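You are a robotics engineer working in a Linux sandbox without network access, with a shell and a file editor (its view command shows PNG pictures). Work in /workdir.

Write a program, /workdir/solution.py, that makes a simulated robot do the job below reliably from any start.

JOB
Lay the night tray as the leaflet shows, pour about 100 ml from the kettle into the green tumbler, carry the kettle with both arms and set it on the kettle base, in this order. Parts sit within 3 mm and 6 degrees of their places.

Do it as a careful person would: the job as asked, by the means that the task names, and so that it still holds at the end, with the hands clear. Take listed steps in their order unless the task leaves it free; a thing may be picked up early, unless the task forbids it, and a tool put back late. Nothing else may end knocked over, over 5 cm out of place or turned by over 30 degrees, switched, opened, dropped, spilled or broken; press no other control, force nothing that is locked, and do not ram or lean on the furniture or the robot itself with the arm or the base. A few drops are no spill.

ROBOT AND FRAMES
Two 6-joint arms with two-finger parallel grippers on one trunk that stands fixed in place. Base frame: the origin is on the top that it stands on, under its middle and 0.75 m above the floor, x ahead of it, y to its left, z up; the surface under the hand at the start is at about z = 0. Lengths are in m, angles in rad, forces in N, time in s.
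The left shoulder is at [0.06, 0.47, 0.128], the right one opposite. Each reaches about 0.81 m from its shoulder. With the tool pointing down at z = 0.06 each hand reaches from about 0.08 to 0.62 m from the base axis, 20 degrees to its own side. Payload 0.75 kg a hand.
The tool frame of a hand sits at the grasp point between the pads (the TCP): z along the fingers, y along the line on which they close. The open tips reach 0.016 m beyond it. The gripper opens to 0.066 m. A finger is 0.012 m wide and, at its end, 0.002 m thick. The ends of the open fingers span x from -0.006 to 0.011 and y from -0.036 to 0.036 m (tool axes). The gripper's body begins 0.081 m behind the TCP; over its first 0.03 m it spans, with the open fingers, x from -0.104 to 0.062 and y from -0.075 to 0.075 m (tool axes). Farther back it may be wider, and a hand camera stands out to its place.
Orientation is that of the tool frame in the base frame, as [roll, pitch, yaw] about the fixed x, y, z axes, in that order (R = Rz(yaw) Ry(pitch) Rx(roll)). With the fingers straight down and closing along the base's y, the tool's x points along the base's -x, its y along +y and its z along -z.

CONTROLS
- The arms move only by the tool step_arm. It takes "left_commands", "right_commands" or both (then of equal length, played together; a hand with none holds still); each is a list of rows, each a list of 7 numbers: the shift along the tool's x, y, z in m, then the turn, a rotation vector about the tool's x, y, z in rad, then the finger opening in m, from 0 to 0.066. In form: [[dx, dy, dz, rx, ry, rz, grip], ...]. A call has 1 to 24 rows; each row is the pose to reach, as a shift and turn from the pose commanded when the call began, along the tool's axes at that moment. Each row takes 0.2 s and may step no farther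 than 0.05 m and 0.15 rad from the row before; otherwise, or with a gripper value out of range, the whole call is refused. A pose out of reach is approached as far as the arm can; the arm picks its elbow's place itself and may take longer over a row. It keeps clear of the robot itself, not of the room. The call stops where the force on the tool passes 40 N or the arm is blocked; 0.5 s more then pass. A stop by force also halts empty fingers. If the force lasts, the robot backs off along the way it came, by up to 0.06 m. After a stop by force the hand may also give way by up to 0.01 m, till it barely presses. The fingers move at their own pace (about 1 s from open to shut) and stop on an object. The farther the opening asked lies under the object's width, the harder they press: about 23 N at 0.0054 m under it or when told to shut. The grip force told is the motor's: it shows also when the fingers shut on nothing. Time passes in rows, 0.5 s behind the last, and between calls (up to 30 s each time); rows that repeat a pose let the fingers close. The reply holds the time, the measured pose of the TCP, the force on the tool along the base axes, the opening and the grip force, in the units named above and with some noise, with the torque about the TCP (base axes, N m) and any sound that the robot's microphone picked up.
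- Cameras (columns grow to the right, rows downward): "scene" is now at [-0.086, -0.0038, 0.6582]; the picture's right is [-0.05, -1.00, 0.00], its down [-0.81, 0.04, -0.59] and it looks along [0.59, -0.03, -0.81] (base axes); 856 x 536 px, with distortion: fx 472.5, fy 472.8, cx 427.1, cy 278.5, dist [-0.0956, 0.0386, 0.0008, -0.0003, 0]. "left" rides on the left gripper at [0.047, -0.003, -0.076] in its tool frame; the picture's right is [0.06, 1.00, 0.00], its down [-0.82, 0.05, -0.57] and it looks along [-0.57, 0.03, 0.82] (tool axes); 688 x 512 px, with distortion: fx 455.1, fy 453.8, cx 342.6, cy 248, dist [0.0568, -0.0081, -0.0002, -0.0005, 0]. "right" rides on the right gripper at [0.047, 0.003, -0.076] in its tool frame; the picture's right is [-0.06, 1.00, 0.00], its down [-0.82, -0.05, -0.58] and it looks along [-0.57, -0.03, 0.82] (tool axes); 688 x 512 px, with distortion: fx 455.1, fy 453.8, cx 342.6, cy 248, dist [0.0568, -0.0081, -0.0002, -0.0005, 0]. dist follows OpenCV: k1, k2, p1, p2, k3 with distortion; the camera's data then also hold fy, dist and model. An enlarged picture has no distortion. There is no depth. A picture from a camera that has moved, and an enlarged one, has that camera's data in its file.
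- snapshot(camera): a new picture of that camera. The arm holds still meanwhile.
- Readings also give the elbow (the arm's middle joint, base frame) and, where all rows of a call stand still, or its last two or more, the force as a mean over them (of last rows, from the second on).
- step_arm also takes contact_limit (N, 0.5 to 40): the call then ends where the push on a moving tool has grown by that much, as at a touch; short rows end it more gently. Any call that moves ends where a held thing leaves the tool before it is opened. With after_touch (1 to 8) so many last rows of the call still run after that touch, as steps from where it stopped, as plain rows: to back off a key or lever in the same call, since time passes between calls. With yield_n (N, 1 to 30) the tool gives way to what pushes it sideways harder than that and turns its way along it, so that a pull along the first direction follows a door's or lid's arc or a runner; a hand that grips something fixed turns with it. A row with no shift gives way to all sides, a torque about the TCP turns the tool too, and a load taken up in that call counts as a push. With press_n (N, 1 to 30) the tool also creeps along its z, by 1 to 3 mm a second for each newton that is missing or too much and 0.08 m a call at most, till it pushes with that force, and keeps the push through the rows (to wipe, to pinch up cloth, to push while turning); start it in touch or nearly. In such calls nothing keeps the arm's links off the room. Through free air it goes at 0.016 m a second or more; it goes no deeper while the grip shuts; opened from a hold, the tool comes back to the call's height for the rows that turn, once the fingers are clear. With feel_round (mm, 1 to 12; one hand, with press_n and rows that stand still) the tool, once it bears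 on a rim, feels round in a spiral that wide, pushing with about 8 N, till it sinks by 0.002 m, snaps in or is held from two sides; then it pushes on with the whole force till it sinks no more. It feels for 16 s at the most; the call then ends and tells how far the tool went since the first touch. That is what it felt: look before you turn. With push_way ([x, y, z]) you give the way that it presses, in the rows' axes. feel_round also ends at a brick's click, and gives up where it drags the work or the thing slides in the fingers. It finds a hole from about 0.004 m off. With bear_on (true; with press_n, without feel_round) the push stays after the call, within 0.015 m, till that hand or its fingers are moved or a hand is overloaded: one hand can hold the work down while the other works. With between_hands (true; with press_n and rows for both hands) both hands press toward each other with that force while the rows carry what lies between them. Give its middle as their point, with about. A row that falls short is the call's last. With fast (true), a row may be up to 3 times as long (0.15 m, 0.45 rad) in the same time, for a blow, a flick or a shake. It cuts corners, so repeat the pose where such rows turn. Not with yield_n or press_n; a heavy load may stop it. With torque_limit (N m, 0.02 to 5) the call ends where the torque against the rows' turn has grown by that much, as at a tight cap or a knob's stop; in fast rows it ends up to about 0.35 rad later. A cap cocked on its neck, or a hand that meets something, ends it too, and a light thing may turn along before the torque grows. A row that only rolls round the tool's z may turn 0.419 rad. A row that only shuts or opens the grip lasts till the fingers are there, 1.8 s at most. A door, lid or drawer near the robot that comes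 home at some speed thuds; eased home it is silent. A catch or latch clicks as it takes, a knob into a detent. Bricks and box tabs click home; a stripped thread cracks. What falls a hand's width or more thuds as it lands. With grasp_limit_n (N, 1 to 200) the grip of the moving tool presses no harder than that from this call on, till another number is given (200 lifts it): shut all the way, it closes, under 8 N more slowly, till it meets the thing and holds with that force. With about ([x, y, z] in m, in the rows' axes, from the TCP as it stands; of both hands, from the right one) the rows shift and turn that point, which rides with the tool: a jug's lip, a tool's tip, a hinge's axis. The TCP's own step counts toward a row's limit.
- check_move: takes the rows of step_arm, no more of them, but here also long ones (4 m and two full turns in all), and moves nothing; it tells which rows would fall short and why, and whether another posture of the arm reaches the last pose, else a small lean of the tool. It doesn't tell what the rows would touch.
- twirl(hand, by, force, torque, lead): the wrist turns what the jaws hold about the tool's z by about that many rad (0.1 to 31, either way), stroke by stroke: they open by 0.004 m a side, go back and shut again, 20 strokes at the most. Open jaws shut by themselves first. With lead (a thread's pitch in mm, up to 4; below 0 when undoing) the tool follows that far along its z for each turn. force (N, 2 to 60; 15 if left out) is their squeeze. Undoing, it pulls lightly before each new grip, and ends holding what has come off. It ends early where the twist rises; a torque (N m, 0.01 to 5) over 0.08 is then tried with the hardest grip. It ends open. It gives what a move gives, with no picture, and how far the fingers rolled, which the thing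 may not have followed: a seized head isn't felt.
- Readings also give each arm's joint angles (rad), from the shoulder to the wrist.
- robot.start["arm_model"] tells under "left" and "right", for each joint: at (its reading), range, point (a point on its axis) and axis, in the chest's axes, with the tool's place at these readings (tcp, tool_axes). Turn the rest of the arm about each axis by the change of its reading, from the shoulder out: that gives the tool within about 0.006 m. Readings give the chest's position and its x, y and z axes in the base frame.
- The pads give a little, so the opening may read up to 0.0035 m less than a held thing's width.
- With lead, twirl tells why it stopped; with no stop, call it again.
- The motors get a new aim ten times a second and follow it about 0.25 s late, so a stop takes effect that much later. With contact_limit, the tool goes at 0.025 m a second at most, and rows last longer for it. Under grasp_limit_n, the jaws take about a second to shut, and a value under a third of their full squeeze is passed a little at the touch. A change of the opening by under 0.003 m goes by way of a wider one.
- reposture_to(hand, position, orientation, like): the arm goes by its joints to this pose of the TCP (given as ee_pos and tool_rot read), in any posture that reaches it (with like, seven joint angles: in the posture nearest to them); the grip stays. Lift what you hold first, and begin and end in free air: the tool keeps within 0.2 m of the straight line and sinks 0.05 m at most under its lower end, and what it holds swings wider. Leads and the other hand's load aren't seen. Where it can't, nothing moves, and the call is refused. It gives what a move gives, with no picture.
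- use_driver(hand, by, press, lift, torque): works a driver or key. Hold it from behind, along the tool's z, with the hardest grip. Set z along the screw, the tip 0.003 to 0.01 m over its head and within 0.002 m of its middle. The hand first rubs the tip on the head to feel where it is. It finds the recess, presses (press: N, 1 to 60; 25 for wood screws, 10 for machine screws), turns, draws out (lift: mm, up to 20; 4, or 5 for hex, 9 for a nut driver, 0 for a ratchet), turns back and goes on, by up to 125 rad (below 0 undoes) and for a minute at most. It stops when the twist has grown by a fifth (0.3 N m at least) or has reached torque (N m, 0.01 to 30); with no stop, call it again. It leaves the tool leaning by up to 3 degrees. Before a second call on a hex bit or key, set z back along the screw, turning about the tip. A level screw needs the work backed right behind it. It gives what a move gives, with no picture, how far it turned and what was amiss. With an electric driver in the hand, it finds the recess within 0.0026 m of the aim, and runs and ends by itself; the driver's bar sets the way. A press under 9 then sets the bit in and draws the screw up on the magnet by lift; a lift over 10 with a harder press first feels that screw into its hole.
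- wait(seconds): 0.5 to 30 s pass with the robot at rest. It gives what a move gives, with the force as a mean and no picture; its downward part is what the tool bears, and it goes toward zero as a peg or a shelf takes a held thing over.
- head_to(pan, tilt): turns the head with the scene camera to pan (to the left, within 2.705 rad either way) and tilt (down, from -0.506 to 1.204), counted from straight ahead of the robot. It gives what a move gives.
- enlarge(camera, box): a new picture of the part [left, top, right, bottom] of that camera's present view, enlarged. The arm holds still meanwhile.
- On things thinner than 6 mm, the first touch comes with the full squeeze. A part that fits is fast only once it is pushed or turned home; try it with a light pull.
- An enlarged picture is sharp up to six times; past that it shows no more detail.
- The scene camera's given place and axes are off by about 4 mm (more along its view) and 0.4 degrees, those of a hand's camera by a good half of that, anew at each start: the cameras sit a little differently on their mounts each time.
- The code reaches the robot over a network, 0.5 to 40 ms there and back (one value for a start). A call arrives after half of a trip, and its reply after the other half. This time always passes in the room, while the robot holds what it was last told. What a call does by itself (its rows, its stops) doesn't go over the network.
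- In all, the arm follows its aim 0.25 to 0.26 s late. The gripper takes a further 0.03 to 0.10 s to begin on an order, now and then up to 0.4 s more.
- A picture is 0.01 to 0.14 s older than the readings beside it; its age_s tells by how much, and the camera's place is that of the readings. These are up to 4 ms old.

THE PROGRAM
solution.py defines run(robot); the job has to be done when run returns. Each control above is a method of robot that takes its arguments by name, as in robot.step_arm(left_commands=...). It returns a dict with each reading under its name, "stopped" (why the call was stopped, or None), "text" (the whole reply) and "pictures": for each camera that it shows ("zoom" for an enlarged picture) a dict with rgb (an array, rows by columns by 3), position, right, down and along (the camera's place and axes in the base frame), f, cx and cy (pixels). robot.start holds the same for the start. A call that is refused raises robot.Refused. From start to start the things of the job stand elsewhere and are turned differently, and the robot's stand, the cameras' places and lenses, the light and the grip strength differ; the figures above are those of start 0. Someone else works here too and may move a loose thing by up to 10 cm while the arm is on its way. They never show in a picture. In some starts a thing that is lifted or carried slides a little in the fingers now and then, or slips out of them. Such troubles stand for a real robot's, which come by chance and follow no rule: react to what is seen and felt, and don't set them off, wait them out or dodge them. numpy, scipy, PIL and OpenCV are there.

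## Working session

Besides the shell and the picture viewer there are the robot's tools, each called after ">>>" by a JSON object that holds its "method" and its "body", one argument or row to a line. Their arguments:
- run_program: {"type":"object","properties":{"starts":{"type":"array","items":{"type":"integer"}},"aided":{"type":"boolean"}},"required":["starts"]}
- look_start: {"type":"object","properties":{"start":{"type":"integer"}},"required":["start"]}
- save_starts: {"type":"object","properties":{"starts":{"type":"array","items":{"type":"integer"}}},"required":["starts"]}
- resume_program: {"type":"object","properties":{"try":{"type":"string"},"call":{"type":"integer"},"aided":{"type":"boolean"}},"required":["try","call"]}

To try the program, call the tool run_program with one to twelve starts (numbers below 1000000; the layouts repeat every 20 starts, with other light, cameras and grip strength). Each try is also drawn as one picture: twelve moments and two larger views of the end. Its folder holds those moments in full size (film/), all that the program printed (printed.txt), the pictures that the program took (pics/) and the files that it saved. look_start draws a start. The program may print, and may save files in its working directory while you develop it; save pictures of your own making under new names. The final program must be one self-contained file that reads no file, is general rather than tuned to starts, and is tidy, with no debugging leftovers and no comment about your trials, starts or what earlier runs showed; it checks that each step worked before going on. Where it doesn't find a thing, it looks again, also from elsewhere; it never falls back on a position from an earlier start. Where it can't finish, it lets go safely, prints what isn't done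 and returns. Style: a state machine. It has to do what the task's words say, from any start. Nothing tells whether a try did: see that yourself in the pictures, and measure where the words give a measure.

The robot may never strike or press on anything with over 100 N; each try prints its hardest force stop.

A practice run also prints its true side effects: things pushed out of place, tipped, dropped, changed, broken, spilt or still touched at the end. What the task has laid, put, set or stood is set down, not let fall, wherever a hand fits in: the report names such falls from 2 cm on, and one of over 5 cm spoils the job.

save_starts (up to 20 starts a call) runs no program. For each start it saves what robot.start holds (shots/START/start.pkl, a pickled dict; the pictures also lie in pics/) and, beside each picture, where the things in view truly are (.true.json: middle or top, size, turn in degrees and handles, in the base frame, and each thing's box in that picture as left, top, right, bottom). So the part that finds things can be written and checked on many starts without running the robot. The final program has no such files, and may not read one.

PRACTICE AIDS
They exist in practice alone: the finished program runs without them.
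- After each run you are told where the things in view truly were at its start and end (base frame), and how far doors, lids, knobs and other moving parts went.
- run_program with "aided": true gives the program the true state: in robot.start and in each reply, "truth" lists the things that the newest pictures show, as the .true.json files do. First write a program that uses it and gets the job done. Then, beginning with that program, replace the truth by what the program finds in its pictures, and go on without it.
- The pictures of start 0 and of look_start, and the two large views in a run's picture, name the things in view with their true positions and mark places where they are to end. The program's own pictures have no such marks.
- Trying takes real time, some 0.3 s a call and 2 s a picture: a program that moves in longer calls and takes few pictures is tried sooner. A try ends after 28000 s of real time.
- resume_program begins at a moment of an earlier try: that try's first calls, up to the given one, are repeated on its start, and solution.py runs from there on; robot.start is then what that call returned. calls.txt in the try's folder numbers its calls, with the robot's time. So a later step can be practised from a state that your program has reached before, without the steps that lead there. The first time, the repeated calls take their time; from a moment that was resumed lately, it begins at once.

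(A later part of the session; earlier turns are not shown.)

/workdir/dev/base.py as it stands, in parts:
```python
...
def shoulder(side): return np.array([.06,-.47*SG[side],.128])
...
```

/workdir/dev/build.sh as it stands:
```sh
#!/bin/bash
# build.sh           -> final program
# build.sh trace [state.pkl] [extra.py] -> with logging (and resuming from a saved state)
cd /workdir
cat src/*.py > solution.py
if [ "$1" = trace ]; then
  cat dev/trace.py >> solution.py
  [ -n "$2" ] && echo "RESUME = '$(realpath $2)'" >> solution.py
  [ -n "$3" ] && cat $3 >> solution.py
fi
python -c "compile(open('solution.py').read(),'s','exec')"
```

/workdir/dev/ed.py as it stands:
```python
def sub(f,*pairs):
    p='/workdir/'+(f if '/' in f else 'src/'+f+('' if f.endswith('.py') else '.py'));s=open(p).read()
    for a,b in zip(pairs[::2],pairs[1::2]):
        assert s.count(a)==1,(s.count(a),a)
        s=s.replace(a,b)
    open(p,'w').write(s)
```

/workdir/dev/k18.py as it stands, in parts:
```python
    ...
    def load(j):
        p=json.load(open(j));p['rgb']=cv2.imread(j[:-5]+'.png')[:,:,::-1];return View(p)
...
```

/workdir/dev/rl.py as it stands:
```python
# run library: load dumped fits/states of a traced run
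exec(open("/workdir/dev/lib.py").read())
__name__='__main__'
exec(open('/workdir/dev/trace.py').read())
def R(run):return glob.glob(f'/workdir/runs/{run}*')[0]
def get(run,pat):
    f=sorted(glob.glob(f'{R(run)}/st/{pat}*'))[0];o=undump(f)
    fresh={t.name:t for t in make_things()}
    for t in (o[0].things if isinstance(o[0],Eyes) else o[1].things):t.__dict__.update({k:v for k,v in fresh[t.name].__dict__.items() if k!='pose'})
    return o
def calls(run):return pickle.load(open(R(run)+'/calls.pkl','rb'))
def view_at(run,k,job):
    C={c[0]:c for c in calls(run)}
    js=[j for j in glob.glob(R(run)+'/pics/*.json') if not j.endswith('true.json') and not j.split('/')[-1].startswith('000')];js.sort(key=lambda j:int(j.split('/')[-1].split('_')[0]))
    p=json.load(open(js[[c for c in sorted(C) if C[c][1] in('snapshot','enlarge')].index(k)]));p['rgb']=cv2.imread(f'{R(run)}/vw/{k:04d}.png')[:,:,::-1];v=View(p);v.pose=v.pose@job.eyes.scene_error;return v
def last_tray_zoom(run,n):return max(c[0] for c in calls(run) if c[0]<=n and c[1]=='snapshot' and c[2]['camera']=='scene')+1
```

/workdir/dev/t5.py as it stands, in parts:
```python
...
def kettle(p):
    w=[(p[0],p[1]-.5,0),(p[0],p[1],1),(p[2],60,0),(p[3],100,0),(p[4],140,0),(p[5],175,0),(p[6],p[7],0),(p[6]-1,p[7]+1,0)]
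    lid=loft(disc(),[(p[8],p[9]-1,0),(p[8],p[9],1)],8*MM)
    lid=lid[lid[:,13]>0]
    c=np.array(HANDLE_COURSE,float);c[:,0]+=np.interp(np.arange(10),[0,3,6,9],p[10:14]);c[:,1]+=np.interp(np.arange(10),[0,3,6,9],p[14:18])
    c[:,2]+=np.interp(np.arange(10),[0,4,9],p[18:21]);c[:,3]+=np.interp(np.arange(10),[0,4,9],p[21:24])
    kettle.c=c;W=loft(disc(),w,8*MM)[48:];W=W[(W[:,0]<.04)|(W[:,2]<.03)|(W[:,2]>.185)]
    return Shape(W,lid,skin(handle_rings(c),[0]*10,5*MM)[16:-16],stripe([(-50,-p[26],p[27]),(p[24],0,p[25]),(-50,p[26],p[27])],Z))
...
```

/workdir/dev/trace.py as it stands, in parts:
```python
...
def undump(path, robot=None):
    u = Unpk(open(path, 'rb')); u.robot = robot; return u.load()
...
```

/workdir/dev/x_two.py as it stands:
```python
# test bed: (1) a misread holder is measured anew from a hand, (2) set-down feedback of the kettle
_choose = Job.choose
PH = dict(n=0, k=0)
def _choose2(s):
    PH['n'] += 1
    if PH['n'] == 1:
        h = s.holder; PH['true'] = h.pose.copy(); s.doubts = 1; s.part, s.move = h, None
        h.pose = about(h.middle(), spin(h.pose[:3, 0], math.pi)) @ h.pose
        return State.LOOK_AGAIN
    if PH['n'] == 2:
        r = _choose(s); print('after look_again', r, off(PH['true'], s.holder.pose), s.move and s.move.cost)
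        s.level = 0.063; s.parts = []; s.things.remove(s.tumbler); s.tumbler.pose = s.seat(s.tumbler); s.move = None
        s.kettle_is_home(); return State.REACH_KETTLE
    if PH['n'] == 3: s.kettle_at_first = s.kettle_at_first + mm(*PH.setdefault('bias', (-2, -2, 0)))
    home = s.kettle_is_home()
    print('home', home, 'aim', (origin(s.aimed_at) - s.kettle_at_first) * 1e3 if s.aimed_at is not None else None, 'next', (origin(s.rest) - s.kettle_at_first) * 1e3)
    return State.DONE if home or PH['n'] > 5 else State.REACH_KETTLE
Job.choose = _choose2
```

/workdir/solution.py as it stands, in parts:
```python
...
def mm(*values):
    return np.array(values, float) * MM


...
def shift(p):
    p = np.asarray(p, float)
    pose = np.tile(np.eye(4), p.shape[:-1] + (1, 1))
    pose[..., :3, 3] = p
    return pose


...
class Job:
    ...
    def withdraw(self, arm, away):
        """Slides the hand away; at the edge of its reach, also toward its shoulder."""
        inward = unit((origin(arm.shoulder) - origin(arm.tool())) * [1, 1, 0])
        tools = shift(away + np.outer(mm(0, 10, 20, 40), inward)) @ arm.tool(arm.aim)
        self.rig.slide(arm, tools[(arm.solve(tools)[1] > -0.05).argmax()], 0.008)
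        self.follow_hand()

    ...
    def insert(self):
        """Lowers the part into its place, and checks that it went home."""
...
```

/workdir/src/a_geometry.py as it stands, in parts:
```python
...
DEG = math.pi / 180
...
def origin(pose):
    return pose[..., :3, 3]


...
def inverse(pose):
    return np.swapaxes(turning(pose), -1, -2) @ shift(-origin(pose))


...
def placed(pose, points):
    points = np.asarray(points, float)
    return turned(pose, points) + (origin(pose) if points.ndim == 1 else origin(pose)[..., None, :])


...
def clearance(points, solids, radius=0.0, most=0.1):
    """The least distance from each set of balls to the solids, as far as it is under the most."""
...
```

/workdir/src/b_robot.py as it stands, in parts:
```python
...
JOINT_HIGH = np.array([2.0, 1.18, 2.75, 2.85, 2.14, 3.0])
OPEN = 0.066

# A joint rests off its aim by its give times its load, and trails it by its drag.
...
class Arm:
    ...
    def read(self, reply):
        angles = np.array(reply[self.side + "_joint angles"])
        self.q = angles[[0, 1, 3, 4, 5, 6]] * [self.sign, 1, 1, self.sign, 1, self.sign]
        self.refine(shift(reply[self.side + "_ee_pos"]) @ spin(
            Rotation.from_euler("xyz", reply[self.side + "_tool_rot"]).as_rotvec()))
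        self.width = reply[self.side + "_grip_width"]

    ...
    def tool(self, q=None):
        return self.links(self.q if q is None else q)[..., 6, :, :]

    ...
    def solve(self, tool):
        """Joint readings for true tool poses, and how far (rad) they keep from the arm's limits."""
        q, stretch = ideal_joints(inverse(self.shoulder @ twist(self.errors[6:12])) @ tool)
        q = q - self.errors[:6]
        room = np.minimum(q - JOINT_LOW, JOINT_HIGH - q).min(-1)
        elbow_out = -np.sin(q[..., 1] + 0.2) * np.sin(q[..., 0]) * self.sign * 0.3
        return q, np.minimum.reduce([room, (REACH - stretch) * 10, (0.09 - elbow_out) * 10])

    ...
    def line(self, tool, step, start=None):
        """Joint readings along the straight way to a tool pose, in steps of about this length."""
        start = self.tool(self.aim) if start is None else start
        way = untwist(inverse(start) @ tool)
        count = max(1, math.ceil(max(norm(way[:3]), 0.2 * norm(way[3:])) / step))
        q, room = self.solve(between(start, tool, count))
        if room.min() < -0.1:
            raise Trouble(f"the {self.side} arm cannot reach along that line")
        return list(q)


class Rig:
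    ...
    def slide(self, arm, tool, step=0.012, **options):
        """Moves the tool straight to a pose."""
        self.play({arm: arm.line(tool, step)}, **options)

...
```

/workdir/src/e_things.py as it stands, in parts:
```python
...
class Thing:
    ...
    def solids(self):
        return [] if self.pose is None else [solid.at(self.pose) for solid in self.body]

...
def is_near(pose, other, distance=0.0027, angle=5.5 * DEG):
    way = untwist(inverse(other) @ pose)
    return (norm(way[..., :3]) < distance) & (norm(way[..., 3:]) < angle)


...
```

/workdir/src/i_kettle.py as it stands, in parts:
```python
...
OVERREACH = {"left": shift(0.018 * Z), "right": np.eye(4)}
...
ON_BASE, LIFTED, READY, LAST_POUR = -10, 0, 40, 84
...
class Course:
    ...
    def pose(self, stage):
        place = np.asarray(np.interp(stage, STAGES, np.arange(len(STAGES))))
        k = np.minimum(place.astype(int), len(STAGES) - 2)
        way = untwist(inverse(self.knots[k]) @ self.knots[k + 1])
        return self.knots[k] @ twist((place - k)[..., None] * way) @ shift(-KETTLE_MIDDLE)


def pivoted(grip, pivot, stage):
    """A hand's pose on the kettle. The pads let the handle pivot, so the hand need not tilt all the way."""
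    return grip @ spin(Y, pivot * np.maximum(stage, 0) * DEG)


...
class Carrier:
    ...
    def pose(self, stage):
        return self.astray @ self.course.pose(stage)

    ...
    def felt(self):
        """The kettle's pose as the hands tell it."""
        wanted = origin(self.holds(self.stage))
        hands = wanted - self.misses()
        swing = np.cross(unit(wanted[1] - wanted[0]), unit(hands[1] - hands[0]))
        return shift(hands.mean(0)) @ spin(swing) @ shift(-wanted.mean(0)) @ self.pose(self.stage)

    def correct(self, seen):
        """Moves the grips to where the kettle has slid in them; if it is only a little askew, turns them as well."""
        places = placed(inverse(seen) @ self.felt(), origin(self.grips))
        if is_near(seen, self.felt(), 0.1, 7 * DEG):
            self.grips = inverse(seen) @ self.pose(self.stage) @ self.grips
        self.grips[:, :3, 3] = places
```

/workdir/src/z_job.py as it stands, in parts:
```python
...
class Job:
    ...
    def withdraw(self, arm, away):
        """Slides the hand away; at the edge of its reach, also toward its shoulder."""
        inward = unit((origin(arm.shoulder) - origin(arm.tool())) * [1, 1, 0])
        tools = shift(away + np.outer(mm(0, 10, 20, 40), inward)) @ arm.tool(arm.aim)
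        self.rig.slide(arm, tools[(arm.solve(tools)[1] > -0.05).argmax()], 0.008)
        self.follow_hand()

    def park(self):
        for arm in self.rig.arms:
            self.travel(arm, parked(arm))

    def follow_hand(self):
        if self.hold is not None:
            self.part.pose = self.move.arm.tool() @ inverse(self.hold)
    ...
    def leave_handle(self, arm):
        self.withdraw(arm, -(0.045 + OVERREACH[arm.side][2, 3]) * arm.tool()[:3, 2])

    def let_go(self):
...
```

```bash
cd /workdir
python - <<'E'
import pickle
s=pickle.load(open('/workdir/shots/6/start.pkl','rb'))
m=s['arm_model']['right'];print([j['range'] for j in (m['joints'] if 'joints' in m else m)] if not isinstance(m,str) else m)
E
cat > dev/e25.py <<'E'
from ed import *
sub('b_robot','''        """Joint readings along the straight way to a tool pose, in steps of about this length."""
''','''        """Joint readings along the straight way to a tool pose, in steps of about this length.

        An arm that stands close to a limit may still move, as long as it comes hardly closer."""
''','''        if room.min() < -0.1:
''','''        if room.min() < min(-0.1, self.solve(start)[1] - 0.05):
''')
sub('z_job','''        self.rig.slide(arm, tools[(arm.solve(tools)[1] > -0.05).argmax()], 0.008)
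''','''        self.rig.slide(arm, tools[np.minimum(arm.solve(tools)[1], -0.05).argmax()], 0.008)
''','''        for arm in self.rig.arms:
            self.leave_handle(arm)
        self.carrier = self.gauge = None
''','''        for arm in self.rig.arms:
            if clearance(origin(arm.tool())[None], self.kettle.solids()) < 0.02:
                self.leave_handle(arm)
        self.carrier = self.gauge = None
''')
sub('i_kettle','''    def correct(self, seen):
        """Moves the grips to where the kettle has slid in them; if it is only a little askew, turns them as well."""
        places = placed(inverse(seen) @ self.felt(), origin(self.grips))
        if is_near(seen, self.felt(), 0.1, 7 * DEG):
            self.grips = inverse(seen) @ self.pose(self.stage) @ self.grips
''','''    def room(self, grips):
        """How far the arms would keep from their limits with these grips, here and on the kettle's base."""
        holds = np.array([self.pose(stage) @ pivoted(grips, self.pivots, stage) for stage in (ON_BASE, self.stage)])
        return min(arm.solve(holds[:, k] @ OVERREACH[arm.side])[1].min() for k, arm in enumerate(self.rig.arms))

    def correct(self, seen):
        """Moves the grips to where the kettle has slid in them.

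        If it is only a little askew, turns them as well, unless that brings an arm to its limits."""
        places = placed(inverse(seen) @ self.felt(), origin(self.grips))
        grips = inverse(seen) @ self.pose(self.stage) @ self.grips
        if is_near(seen, self.felt(), 0.1, 7 * DEG) and self.room(grips) > min(-0.05, self.room(self.grips) - 0.01):
            self.grips = grips
''')
E
cd dev && python e25.py; cd ..; grep -n "start=None\|\.line(" src/*.py
cat > dev/m7.py <<'E'
exec(open('/workdir/dev/rl.py').read())
np.set_printoptions(precision=2)
for pat in ('s0167_let_go','s0170_let_go'):
    name,job=undump(glob.glob(R('025_start106')+'/st/'+pat+'*')[0]);print(pat)
    job.rig.play=lambda paths,**k:print('   play',[(a.side,len(p),p[-1]) for a,p in paths.items()]);job.rig.set_grip=lambda *a:None
    print([clearance(origin(a.tool())[None],job.kettle.solids())*1e3 for a in job.rig.arms],job.let_go())
out=[]
for f in sorted(glob.glob('runs/0[12]*/st/s*_let_go.pkl')+glob.glob('runs/0[12]*/st/s*_measure.pkl')+glob.glob('runs/0[12]*/st/s*_tilt.pkl')):
    try:
        name,job=undump(f);c=job.carrier
        out.append(f"{f[5:16]} {name[:3]} {c.room(c.grips):.2f}"+(' '+str(np.array([clearance(origin(a.tool())[None],job.kettle.solids())*1e3 for a in job.rig.arms]).round()) if name=='LET_GO' else ''))
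    except Exception as e:pass
print('; '.join(out))
E
python dev/m7.py
```

```text
src/b_robot.py:172:    def line(self, tool, step, start=None):
src/b_robot.py:240:        self.play({arm: arm.line(tool, step)}, **options)
s0167_let_go
   play [('left', 8, array([-0.79,  0.54,  0.77,  0.24,  1.69,  1.09]))]
   play [('right', 6, array([ 0.88,  0.78,  1.46,  2.99,  0.6 , -2.79]))]
[np.float64(-18.159500109383814), np.float64(-4.546364954135629)] State.LOOK
s0170_let_go
   play [('right', 6, array([ 0.88,  0.78,  1.46,  2.99,  0.6 , -2.79]))]
[np.float64(32.173222238684716), np.float64(-5.720729795628543)] State.LOOK
018_start77 TIL 0.03; 018_start77 MEA -0.01; 018_start77 LET -0.02 [-16.   1.]; 019_start77 LET -0.20 [10. 18.]; 020_start77 LET -0.06 [-17.  -7.]; 021_start71 TIL 0.22; 021_start71 MEA 0.13; 021_start71 LET 0.19 [-5. -5.]; 021_start71 LET 0.27 [-2. -7.]; 021_start77 TIL 0.00; 021_start77 MEA 0.00; 021_start77 LET -0.05 [-8. -1.]; 021_start81 TIL 0.06; 021_start81 MEA 0.22; 021_start81 LET 0.22 [-4. -2.]; 021_start81 LET 0.26 [ -8. -10.]; 021_start85 TIL 0.24; 021_start85 MEA 0.23; 021_start85 LET 0.27 [-6. -6.]; 021_start86 TIL 0.16; 021_start86 MEA 0.15; 021_start86 LET 0.22 [-9. -7.]; 021_start88 TIL 0.21; 021_start88 MEA 0.21; 021_start88 LET 0.14 [-9. -4.]; 021_start88 LET 0.20 [-8. -9.]; 021_start89 TIL 0.07; 021_start89 MEA 0.07; 021_start89 LET 0.06 [-11.  -9.]; 021_start90 TIL 0.32; 021_start90 MEA 0.27; 021_start90 LET 0.29 [-7. -7.]; 021_start90 LET 0.30 [ -9. -10.]; 021_start92 TIL 0.33; 021_start92 MEA 0.34; 021_start92 LET 0.31 [-9.  2.]; 021_start93 TIL 0.21; 021_start93 MEA 0.28; 021_start93 LET 0.14 [-4. -3.]; 021_start93 LET 0.33 [ -8. -10.]; 021_start95 TIL 0.35; 021_start95 MEA 0.34; 021_start95 LET 0.32 [-9. -1.]; 021_start98 TIL 0.09; 021_start98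 MEA 0.09; 021_start98 TIL 0.09; 021_start98 MEA 0.09; 021_start98 LET 0.08 [-7. -8.]; 024_start12 TIL 0.24; 024_start12 MEA 0.24; 024_start12 LET 0.17 [-9. -5.]; 024_start12 LET 0.25 [-11. -10.]; 025_start10 LET -0.03 [-18.  -5.]; 025_start10 LET -0.03 [32. -6.]; 025_start10 LET -0.03 [94. -6.]; 025_start10 LET -0.03 [96. -6.]; 025_start10 LET -0.03 [96. -6.]; 025_start10 LET -0.03 [100.  -6.]; 025_start10 LET -0.03 [100.  -6.]; 025_start10 LET -0.03 [100.  -6.]; 025_start10 LET -0.03 [100.  -6.]; 025_start10 LET -0.03 [100.  -6.]; 025_start10 LET -0.03 [100.  -6.]; 025_start10 LET -0.03 [100.  -6.]; 025_start13 LET 0.27 [-9. -9.]; 025_start13 LET 0.30 [-6. -9.]Traceback (most recent call last):
  File "<stdin>", line 3, in <module>
TypeError: string indices must be integers, not 'str'
```

```bash
cd /workdir && cat > dev/e26.py <<'E'
from ed import *
sub('b_robot','''    def line(self, tool, step, start=None):
''','''    def line(self, tool, step):
''','''        start = self.tool(self.aim) if start is None else start
''','''        start = self.tool(self.aim)
''','''        if room.min() < min(-0.1, self.solve(start)[1] - 0.05):
''','''        if room.min() < min(LEAST_ROOM, self.solve(start)[1] - 0.05):
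''','''OPEN = 0.066
''','''LEAST_ROOM = -0.1  # the limits above keep a margin, and this much of it may be used up
OPEN = 0.066
''')
sub('i_kettle','''        if is_near(seen, self.felt(), 0.1, 7 * DEG) and self.room(grips) > min(-0.05, self.room(self.grips) - 0.01):
''','''        if is_near(seen, self.felt(), 0.1, 7 * DEG) and self.room(grips) > min(LEAST_ROOM, self.room(self.grips)):
''')
E
cd dev && python e26.py; cd ..
cat dev/x_two.py > dev/x_two2.py; cat >> dev/x_two2.py <<'E'
def patch(job): PH['n'] = 2; PH['bias'] = (0, 0, 0)
E
dev/build.sh trace runs/025_start106/st/s0167_let_go.pkl dev/x_two2.py
```

```text
(no output)
```

>>> {"method": "resume_program", "body": {
  "try": "025_start106",
  "call": 167,
  "aided": true
}}

```text
start 106: the program ran to its end; ended at 380 s after 122 calls; force stops 0; side effects: none; picture: runs/026_start106/film.png
truly, at the start (base frame, m): bamboo night tray middle [0.264, 0.123, 0.008], turned -89.0 degrees; green tumbler middle [0.092, 0.093, 0.055], turned -42.0 degrees; camomile tin middle [0.201, -0.128, 0.039], turned 162.0 degrees; mini honey jar middle [0.242, -0.058, 0.031], turned -66.0 degrees; card holder middle [0.444, -0.052, 0.015], turned -43.0 degrees; good night card middle [0.305, -0.27, 0.038], turned -90.0 degrees; kettle middle [0.482, 0.208, 0.108], turned -93.0 degrees; kettle base middle [0.483, 0.235, 0.012], turned -93.0 degrees; kettle lid middle [0.484, 0.236, 0.192], turned to -0.0 degrees (shut 0.0, open 80.0); mug middle [0.26, -0.495, 0.043], turned -125.0 degrees; kettle switch middle [0.478, 0.134, 0.197], turned to 0.0 degrees (shut 0.0, open 14.0); mug middle [0.3, -0.635, 0.043], turned -140.0 degrees; night tray leaflet middle [0.512, -0.325, 0.133], turned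 -90.0 degrees; sugar pot middle [0.425, -0.595, 0.021], turned -90.0 degrees; still water bottle middle [0.535, -0.67, 0.107], turned -80.0 degrees; teaspoon middle [0.2, -0.695, 0.007], turned 94.0 degrees
truly, at the end (base frame, m): bamboo night tray middle [0.264, 0.123, 0.008], turned -89.0 degrees; green tumbler middle [0.092, 0.093, 0.055], turned -42.0 degrees; camomile tin middle [0.201, -0.128, 0.039], turned 162.0 degrees; mini honey jar middle [0.242, -0.058, 0.031], turned -66.0 degrees; card holder middle [0.444, -0.052, 0.015], turned -43.0 degrees; good night card middle [0.305, -0.27, 0.038], turned -90.0 degrees; kettle middle [0.481, 0.208, 0.108], turned -94.0 degrees; kettle base middle [0.484, 0.237, 0.012], turned -93.0 degrees; mug middle [0.26, -0.495, 0.043], turned -125.0 degrees; kettle lid middle [0.483, 0.235, 0.192], turned to -0.0 degrees (shut 0.0, open 80.0); glass middle [0.405, 0.394, 0.05], turned -70.0 degrees; spray trigger middle [0.497, 0.525, 0.167], turned to -0.0 degrees (shut 0.0, open 20.0); night board middle [0.265, -0.185, 0.011], turned -90.0 degrees; night tray leaflet middle [0.512, -0.325, 0.133], turned -90.0 degrees; coiled cord middle [0.423, 0.691, 0.264]; kettle switch middle [0.476, 0.133, 0.197], turned to 0.0 degrees (shut 0.0, open 14.0)
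truly, parts that move: kettle lid turns from 0 (shut) to 80 (open) degrees: -0 at the start, -0 to -0 on the way, -0 at the end; kettle switch turns from 0 (shut) to 14 (open) degrees: 0 at the start, 0 to 0 on the way, 0 at the end; spray trigger turns from 0 (shut) to 20 (open) degrees: -0 at the start, -0 to -0 on the way, -0 at the end; left desk drawer slides from 0 (shut) to 350 (open) mm: 0 at the start, 0 to 0 on the way, 0 at the end; middle desk drawer slides from 0 (shut) to 350 (open) mm: 0 at the start, 0 to 0 on the way, 0 at the end; kettle socket switch turns from 0 (shut) to 14 (open) degrees: 14 at the start, 14 to 14 on the way, 14 at the end
home False aim [ 0.1 -0.6  1.3] next [-2.6 -2.3  1.3]
home False aim [-2.6 -2.3  1.3] next [-4.  -3.4  1.3]
home True aim [-4.  -3.4  1.3] next [-3.5 -3.1  1.3]
```

```bash
cd /workdir && cat > dev/e27.py <<'E'
from ed import *
sub('z_job','''        """Slides the hand away; at the edge of its reach, also toward its shoulder."""
''','''        """Slides the hand away; at the edge of its reach also toward its shoulder, or else less far."""
''','''        tools = shift(away + np.outer(mm(0, 10, 20, 40), inward)) @ arm.tool(arm.aim)
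''','''        ways = [share * away + aside * inward for share in (1, 0.6, 0.3) for aside in mm(0, 10, 20, 40)]
        tools = shift(ways) @ arm.tool(arm.aim)
''')
E
cd dev && python e27.py; cd ..; python dev/m7.py 2>&1 | head -7 | cut -c1-200; dev/build.sh; awk 'length>120' solution.py | wc -l; wc -l solution.py; grep -n -i "trace\|pickle\|open(\|start [0-9]\|truth\|debug" solution.py; python -m pyflakes solution.py 2>&1 | head; cp solution.py dev/solution_027.py; diff dev/solution_022.py solution.py | grep -c '^[<>]'
```

```text
s0167_let_go
   play [('left', 8, array([-0.79,  0.54,  0.77,  0.24,  1.69,  1.09]))]
   play [('right', 2, array([ 0.89,  0.88,  1.27,  2.97,  0.51, -2.76]))]
[np.float64(-18.159500109383814), np.float64(-4.546364954135629)] State.LOOK
s0170_let_go
   play [('right', 2, array([ 0.89,  0.88,  1.27,  2.97,  0.51, -2.76]))]
[np.float64(32.173222238684716), np.float64(-5.720729795628543)] State.LOOK
0
2400 solution.py
python3.13: No module named pyflakes
93
```

```bash
cd /workdir && cat > dev/e28.py <<'E'
from ed import *
sub('z_job','''        self.rig.slide(arm, tools[np.minimum(arm.solve(tools)[1], -0.05).argmax()], 0.008)
''','''        enough = min(LEAST_ROOM / 2, arm.solve(arm.tool(arm.aim))[1] - 0.04)
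        self.rig.slide(arm, tools[np.minimum(arm.solve(tools)[1], enough).argmax()], 0.008)
''')
E
cd dev && python e28.py; cd ..; python dev/m7.py 2>&1 | head -7 | cut -c1-200; dev/build.sh; awk 'length>120' solution.py | wc -l; cp solution.py dev/solution_027.py; diff dev/solution_022.py solution.py
```

```text
s0167_let_go
   play [('left', 8, array([-0.79,  0.54,  0.77,  0.24,  1.69,  1.09]))]
   play [('right', 6, array([ 0.88,  0.78,  1.46,  2.99,  0.6 , -2.79]))]
[np.float64(-18.159500109383814), np.float64(-4.546364954135629)] State.LOOK
s0170_let_go
   play [('right', 6, array([ 0.88,  0.78,  1.46,  2.99,  0.6 , -2.79]))]
[np.float64(32.173222238684716), np.float64(-5.720729795628543)] State.LOOK
0
198a199
> LEAST_ROOM = -0.1  # the limits above keep a margin, and this much of it may be used up
364,366c365,369
<     def line(self, tool, step, start=None):
<         """Joint readings along the straight way to a tool pose, in steps of about this length."""
<         start = self.tool(self.aim) if start is None else start
---
>     def line(self, tool, step):
>         """Joint readings along the straight way to a tool pose, in steps of about this length.
> 
>         An arm that stands close to a limit may still move, as long as it comes hardly closer."""
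>         start = self.tool(self.aim)
370c373
<         if room.min() < -0.1:
---
>         if room.min() < min(LEAST_ROOM, self.solve(start)[1] - 0.05):
870,872c873,876
<         """The pose, and for a part that lies on its side also the one with its ends changed over."""
<         is_lying = abs(pose[2, 2]) < 0.6
<         return about(placed(pose, self.shape.middle), yaws(360, 180 if is_lying else 360)) @ pose
---
>         """The pose, and for a part that does not stand upright also the one with its ends changed over."""
>         axis = Z if abs(pose[2, 2]) < 0.6 else pose[:3, 0]
>         turns = spin(axis, np.arange(2 if pose[2, 2] < 0.6 else 1) * math.pi)
>         return about(placed(pose, self.shape.middle), turns) @ pose
1038c1042,1044
<         """The best fit from any of the guesses, judged by edges and colours."""
---
>         """The best fit from any of the guesses, judged by edges and colours.
> 
>         An upturned part has fewer edges to show and fits too easily, so it counts for less."""
1046a1053
>             found.worth *= 0.85 if found.pose[2, 2] < -0.6 else 1
1161c1168,1170
<         """The fit of a part that the hand is about to take; the head could not well tell how far off it is."""
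---
>         """The fit of a part that the hand is about to take; the head could not well tell how far off it is.
> 
>         The head tells a part's ends apart better than the hand does: only a far better fit changes them over."""
1167c1176,1177
<                    found.quality - 5 * norm(placed(found.pose, part.shape.middle) - part.middle()))
---
>                    found.quality - 5 * norm(placed(found.pose, part.shape.middle) - part.middle())
>                    + 0.06 * np.sign(dot(found.pose[:3, 2], part.pose[:3, 2])))
1647a1658,1662
>     def room(self, grips):
>         """How far the arms would keep from their limits with these grips, here and on the kettle's base."""
>         holds = np.array([self.pose(stage) @ pivoted(grips, self.pivots, stage) for stage in (ON_BASE, self.stage)])
>         return min(arm.solve(holds[:, k] @ OVERREACH[arm.side])[1].min() for k, arm in enumerate(self.rig.arms))
> 
1649c1664,1666
<         """Moves the grips to where the kettle has slid in them; if it is only a little askew, turns them as well."""
---
>         """Moves the grips to where the kettle has slid in them.
> 
>         If it is only a little askew, turns them as well, unless that brings an arm to its limits."""
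1651,1652c1668,1670
<         if is_near(seen, self.felt(), 0.1, 7 * DEG):
<             self.grips = inverse(seen) @ self.pose(self.stage) @ self.grips
---
>         grips = inverse(seen) @ self.pose(self.stage) @ self.grips
>         if is_near(seen, self.felt(), 0.1, 7 * DEG) and self.room(grips) > min(LEAST_ROOM, self.room(self.grips)):
>             self.grips = grips
1709a1728
>     LOOK_AGAIN = enum.auto()
1736a1756
> LOOKOUTS = (0.15, 0), (0.15, 30), (0.38, 10)  # how far aside a hand looks at the desk from, and at what pitch
1750a1771
>         self.lookouts = [(arm, *lookout) for lookout in LOOKOUTS for arm in self.rig.arms]
1751a1773
>         self.doubts = 0
1753c1775
<         self.carrier = self.gauge = self.rest = self.kettle_at_first = None
---
>         self.carrier = self.gauge = self.rest = self.aimed_at = self.kettle_at_first = None
1782c1804
<         """Slides the hand away; at the edge of its reach, also toward its shoulder."""
---
>         """Slides the hand away; at the edge of its reach also toward its shoulder, or else less far."""
1784,1785c1806,1809
<         tools = shift(away + np.outer(mm(0, 10, 20, 40), inward)) @ arm.tool(arm.aim)
<         self.rig.slide(arm, tools[(arm.solve(tools)[1] > -0.05).argmax()], 0.008)
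---
>         ways = [share * away + aside * inward for share in (1, 0.6, 0.3) for aside in mm(0, 10, 20, 40)]
>         tools = shift(ways) @ arm.tool(arm.aim)
>         enough = min(LEAST_ROOM / 2, arm.solve(arm.tool(arm.aim))[1] - 0.04)
>         self.rig.slide(arm, tools[np.minimum(arm.solve(tools)[1], enough).argmax()], 0.008)
1798a1823,1828
>     def find_from_hand(self, thing, arm, side, pitch):
>         self.travel(arm, hand_down(arm, 0.27, side, 0.34, pitch))
>         found = self.eyes.find(thing, self.eyes.overview(arm))
>         self.park()
>         return found
> 
1802c1832
<         for arm, (side, pitch) in itertools.product(self.rig.arms, ((0.15, 0), (0.15, 30), (0.38, 10))):
---
>         for lookout in self.lookouts:
1804,1806c1834
<                 self.travel(arm, hand_down(arm, 0.27, side, 0.34, pitch))
<                 found = self.eyes.find(thing, self.eyes.overview(arm))
<                 self.park()
---
>                 found = self.find_from_hand(thing, *lookout)
1915c1943,1944
<             raise Trouble(f"no way to take the {part.name}")
---
>             print(f"choose: no way to take the {part.name}")
>             return State.LOOK_AGAIN
1918a1948,1955
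>     def look_again(self):
>         """A part that no hand can take may have been misread: the head and the hands in turn measure it anew."""
>         self.part.pose = None
>         if self.doubts % 2:
>             self.find_from_hand(self.part, *self.lookouts[self.doubts // 2 % len(self.lookouts)])
>         self.doubts += 1
>         return State.LOOK
> 
2084c2121,2123
<         """Whether the kettle stands where it stood on its base, however it is turned."""
---
>         """Whether the kettle stands where it stood on its base, however it is turned.
> 
>         If it was set down a little off, the next try aims off the other way."""
2090c2129,2132
<         return found.quality > GOOD_FIT and norm(origin(found.pose) - self.kettle_at_first) < KETTLE_LEEWAY
---
>         miss = origin(found.pose) - self.kettle_at_first
>         if found.quality > GOOD_FIT and self.aimed_at is not None and norm(miss) < 4 * KETTLE_LEEWAY:
>             self.rest = shift(-0.6 * miss * [1, 1, 0]) @ self.aimed_at
>         return found.quality > GOOD_FIT and norm(miss) < KETTLE_LEEWAY
2254a2297
>             self.aimed_at = self.rest
2268c2311,2312
<             self.leave_handle(arm)
---
>             if clearance(origin(arm.tool())[None], self.kettle.solids()) < 0.02:
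>                 self.leave_handle(arm)
```

```bash
cd /workdir && python - <<'E'
import sys;sys.path.insert(0,'dev')
from ed import *
sub('z_job','self.kettle.solids()) < 0.02:','self.kettle.solids()) < 0.025:')
E
dev/build.sh; cp solution.py dev/solution_027.py; md5sum solution.py; tail -3 solution.py
```

```text
98b6004f4388ac328f996aa83cf68dc1  solution.py

def run(robot):
    Job(robot).run()
```

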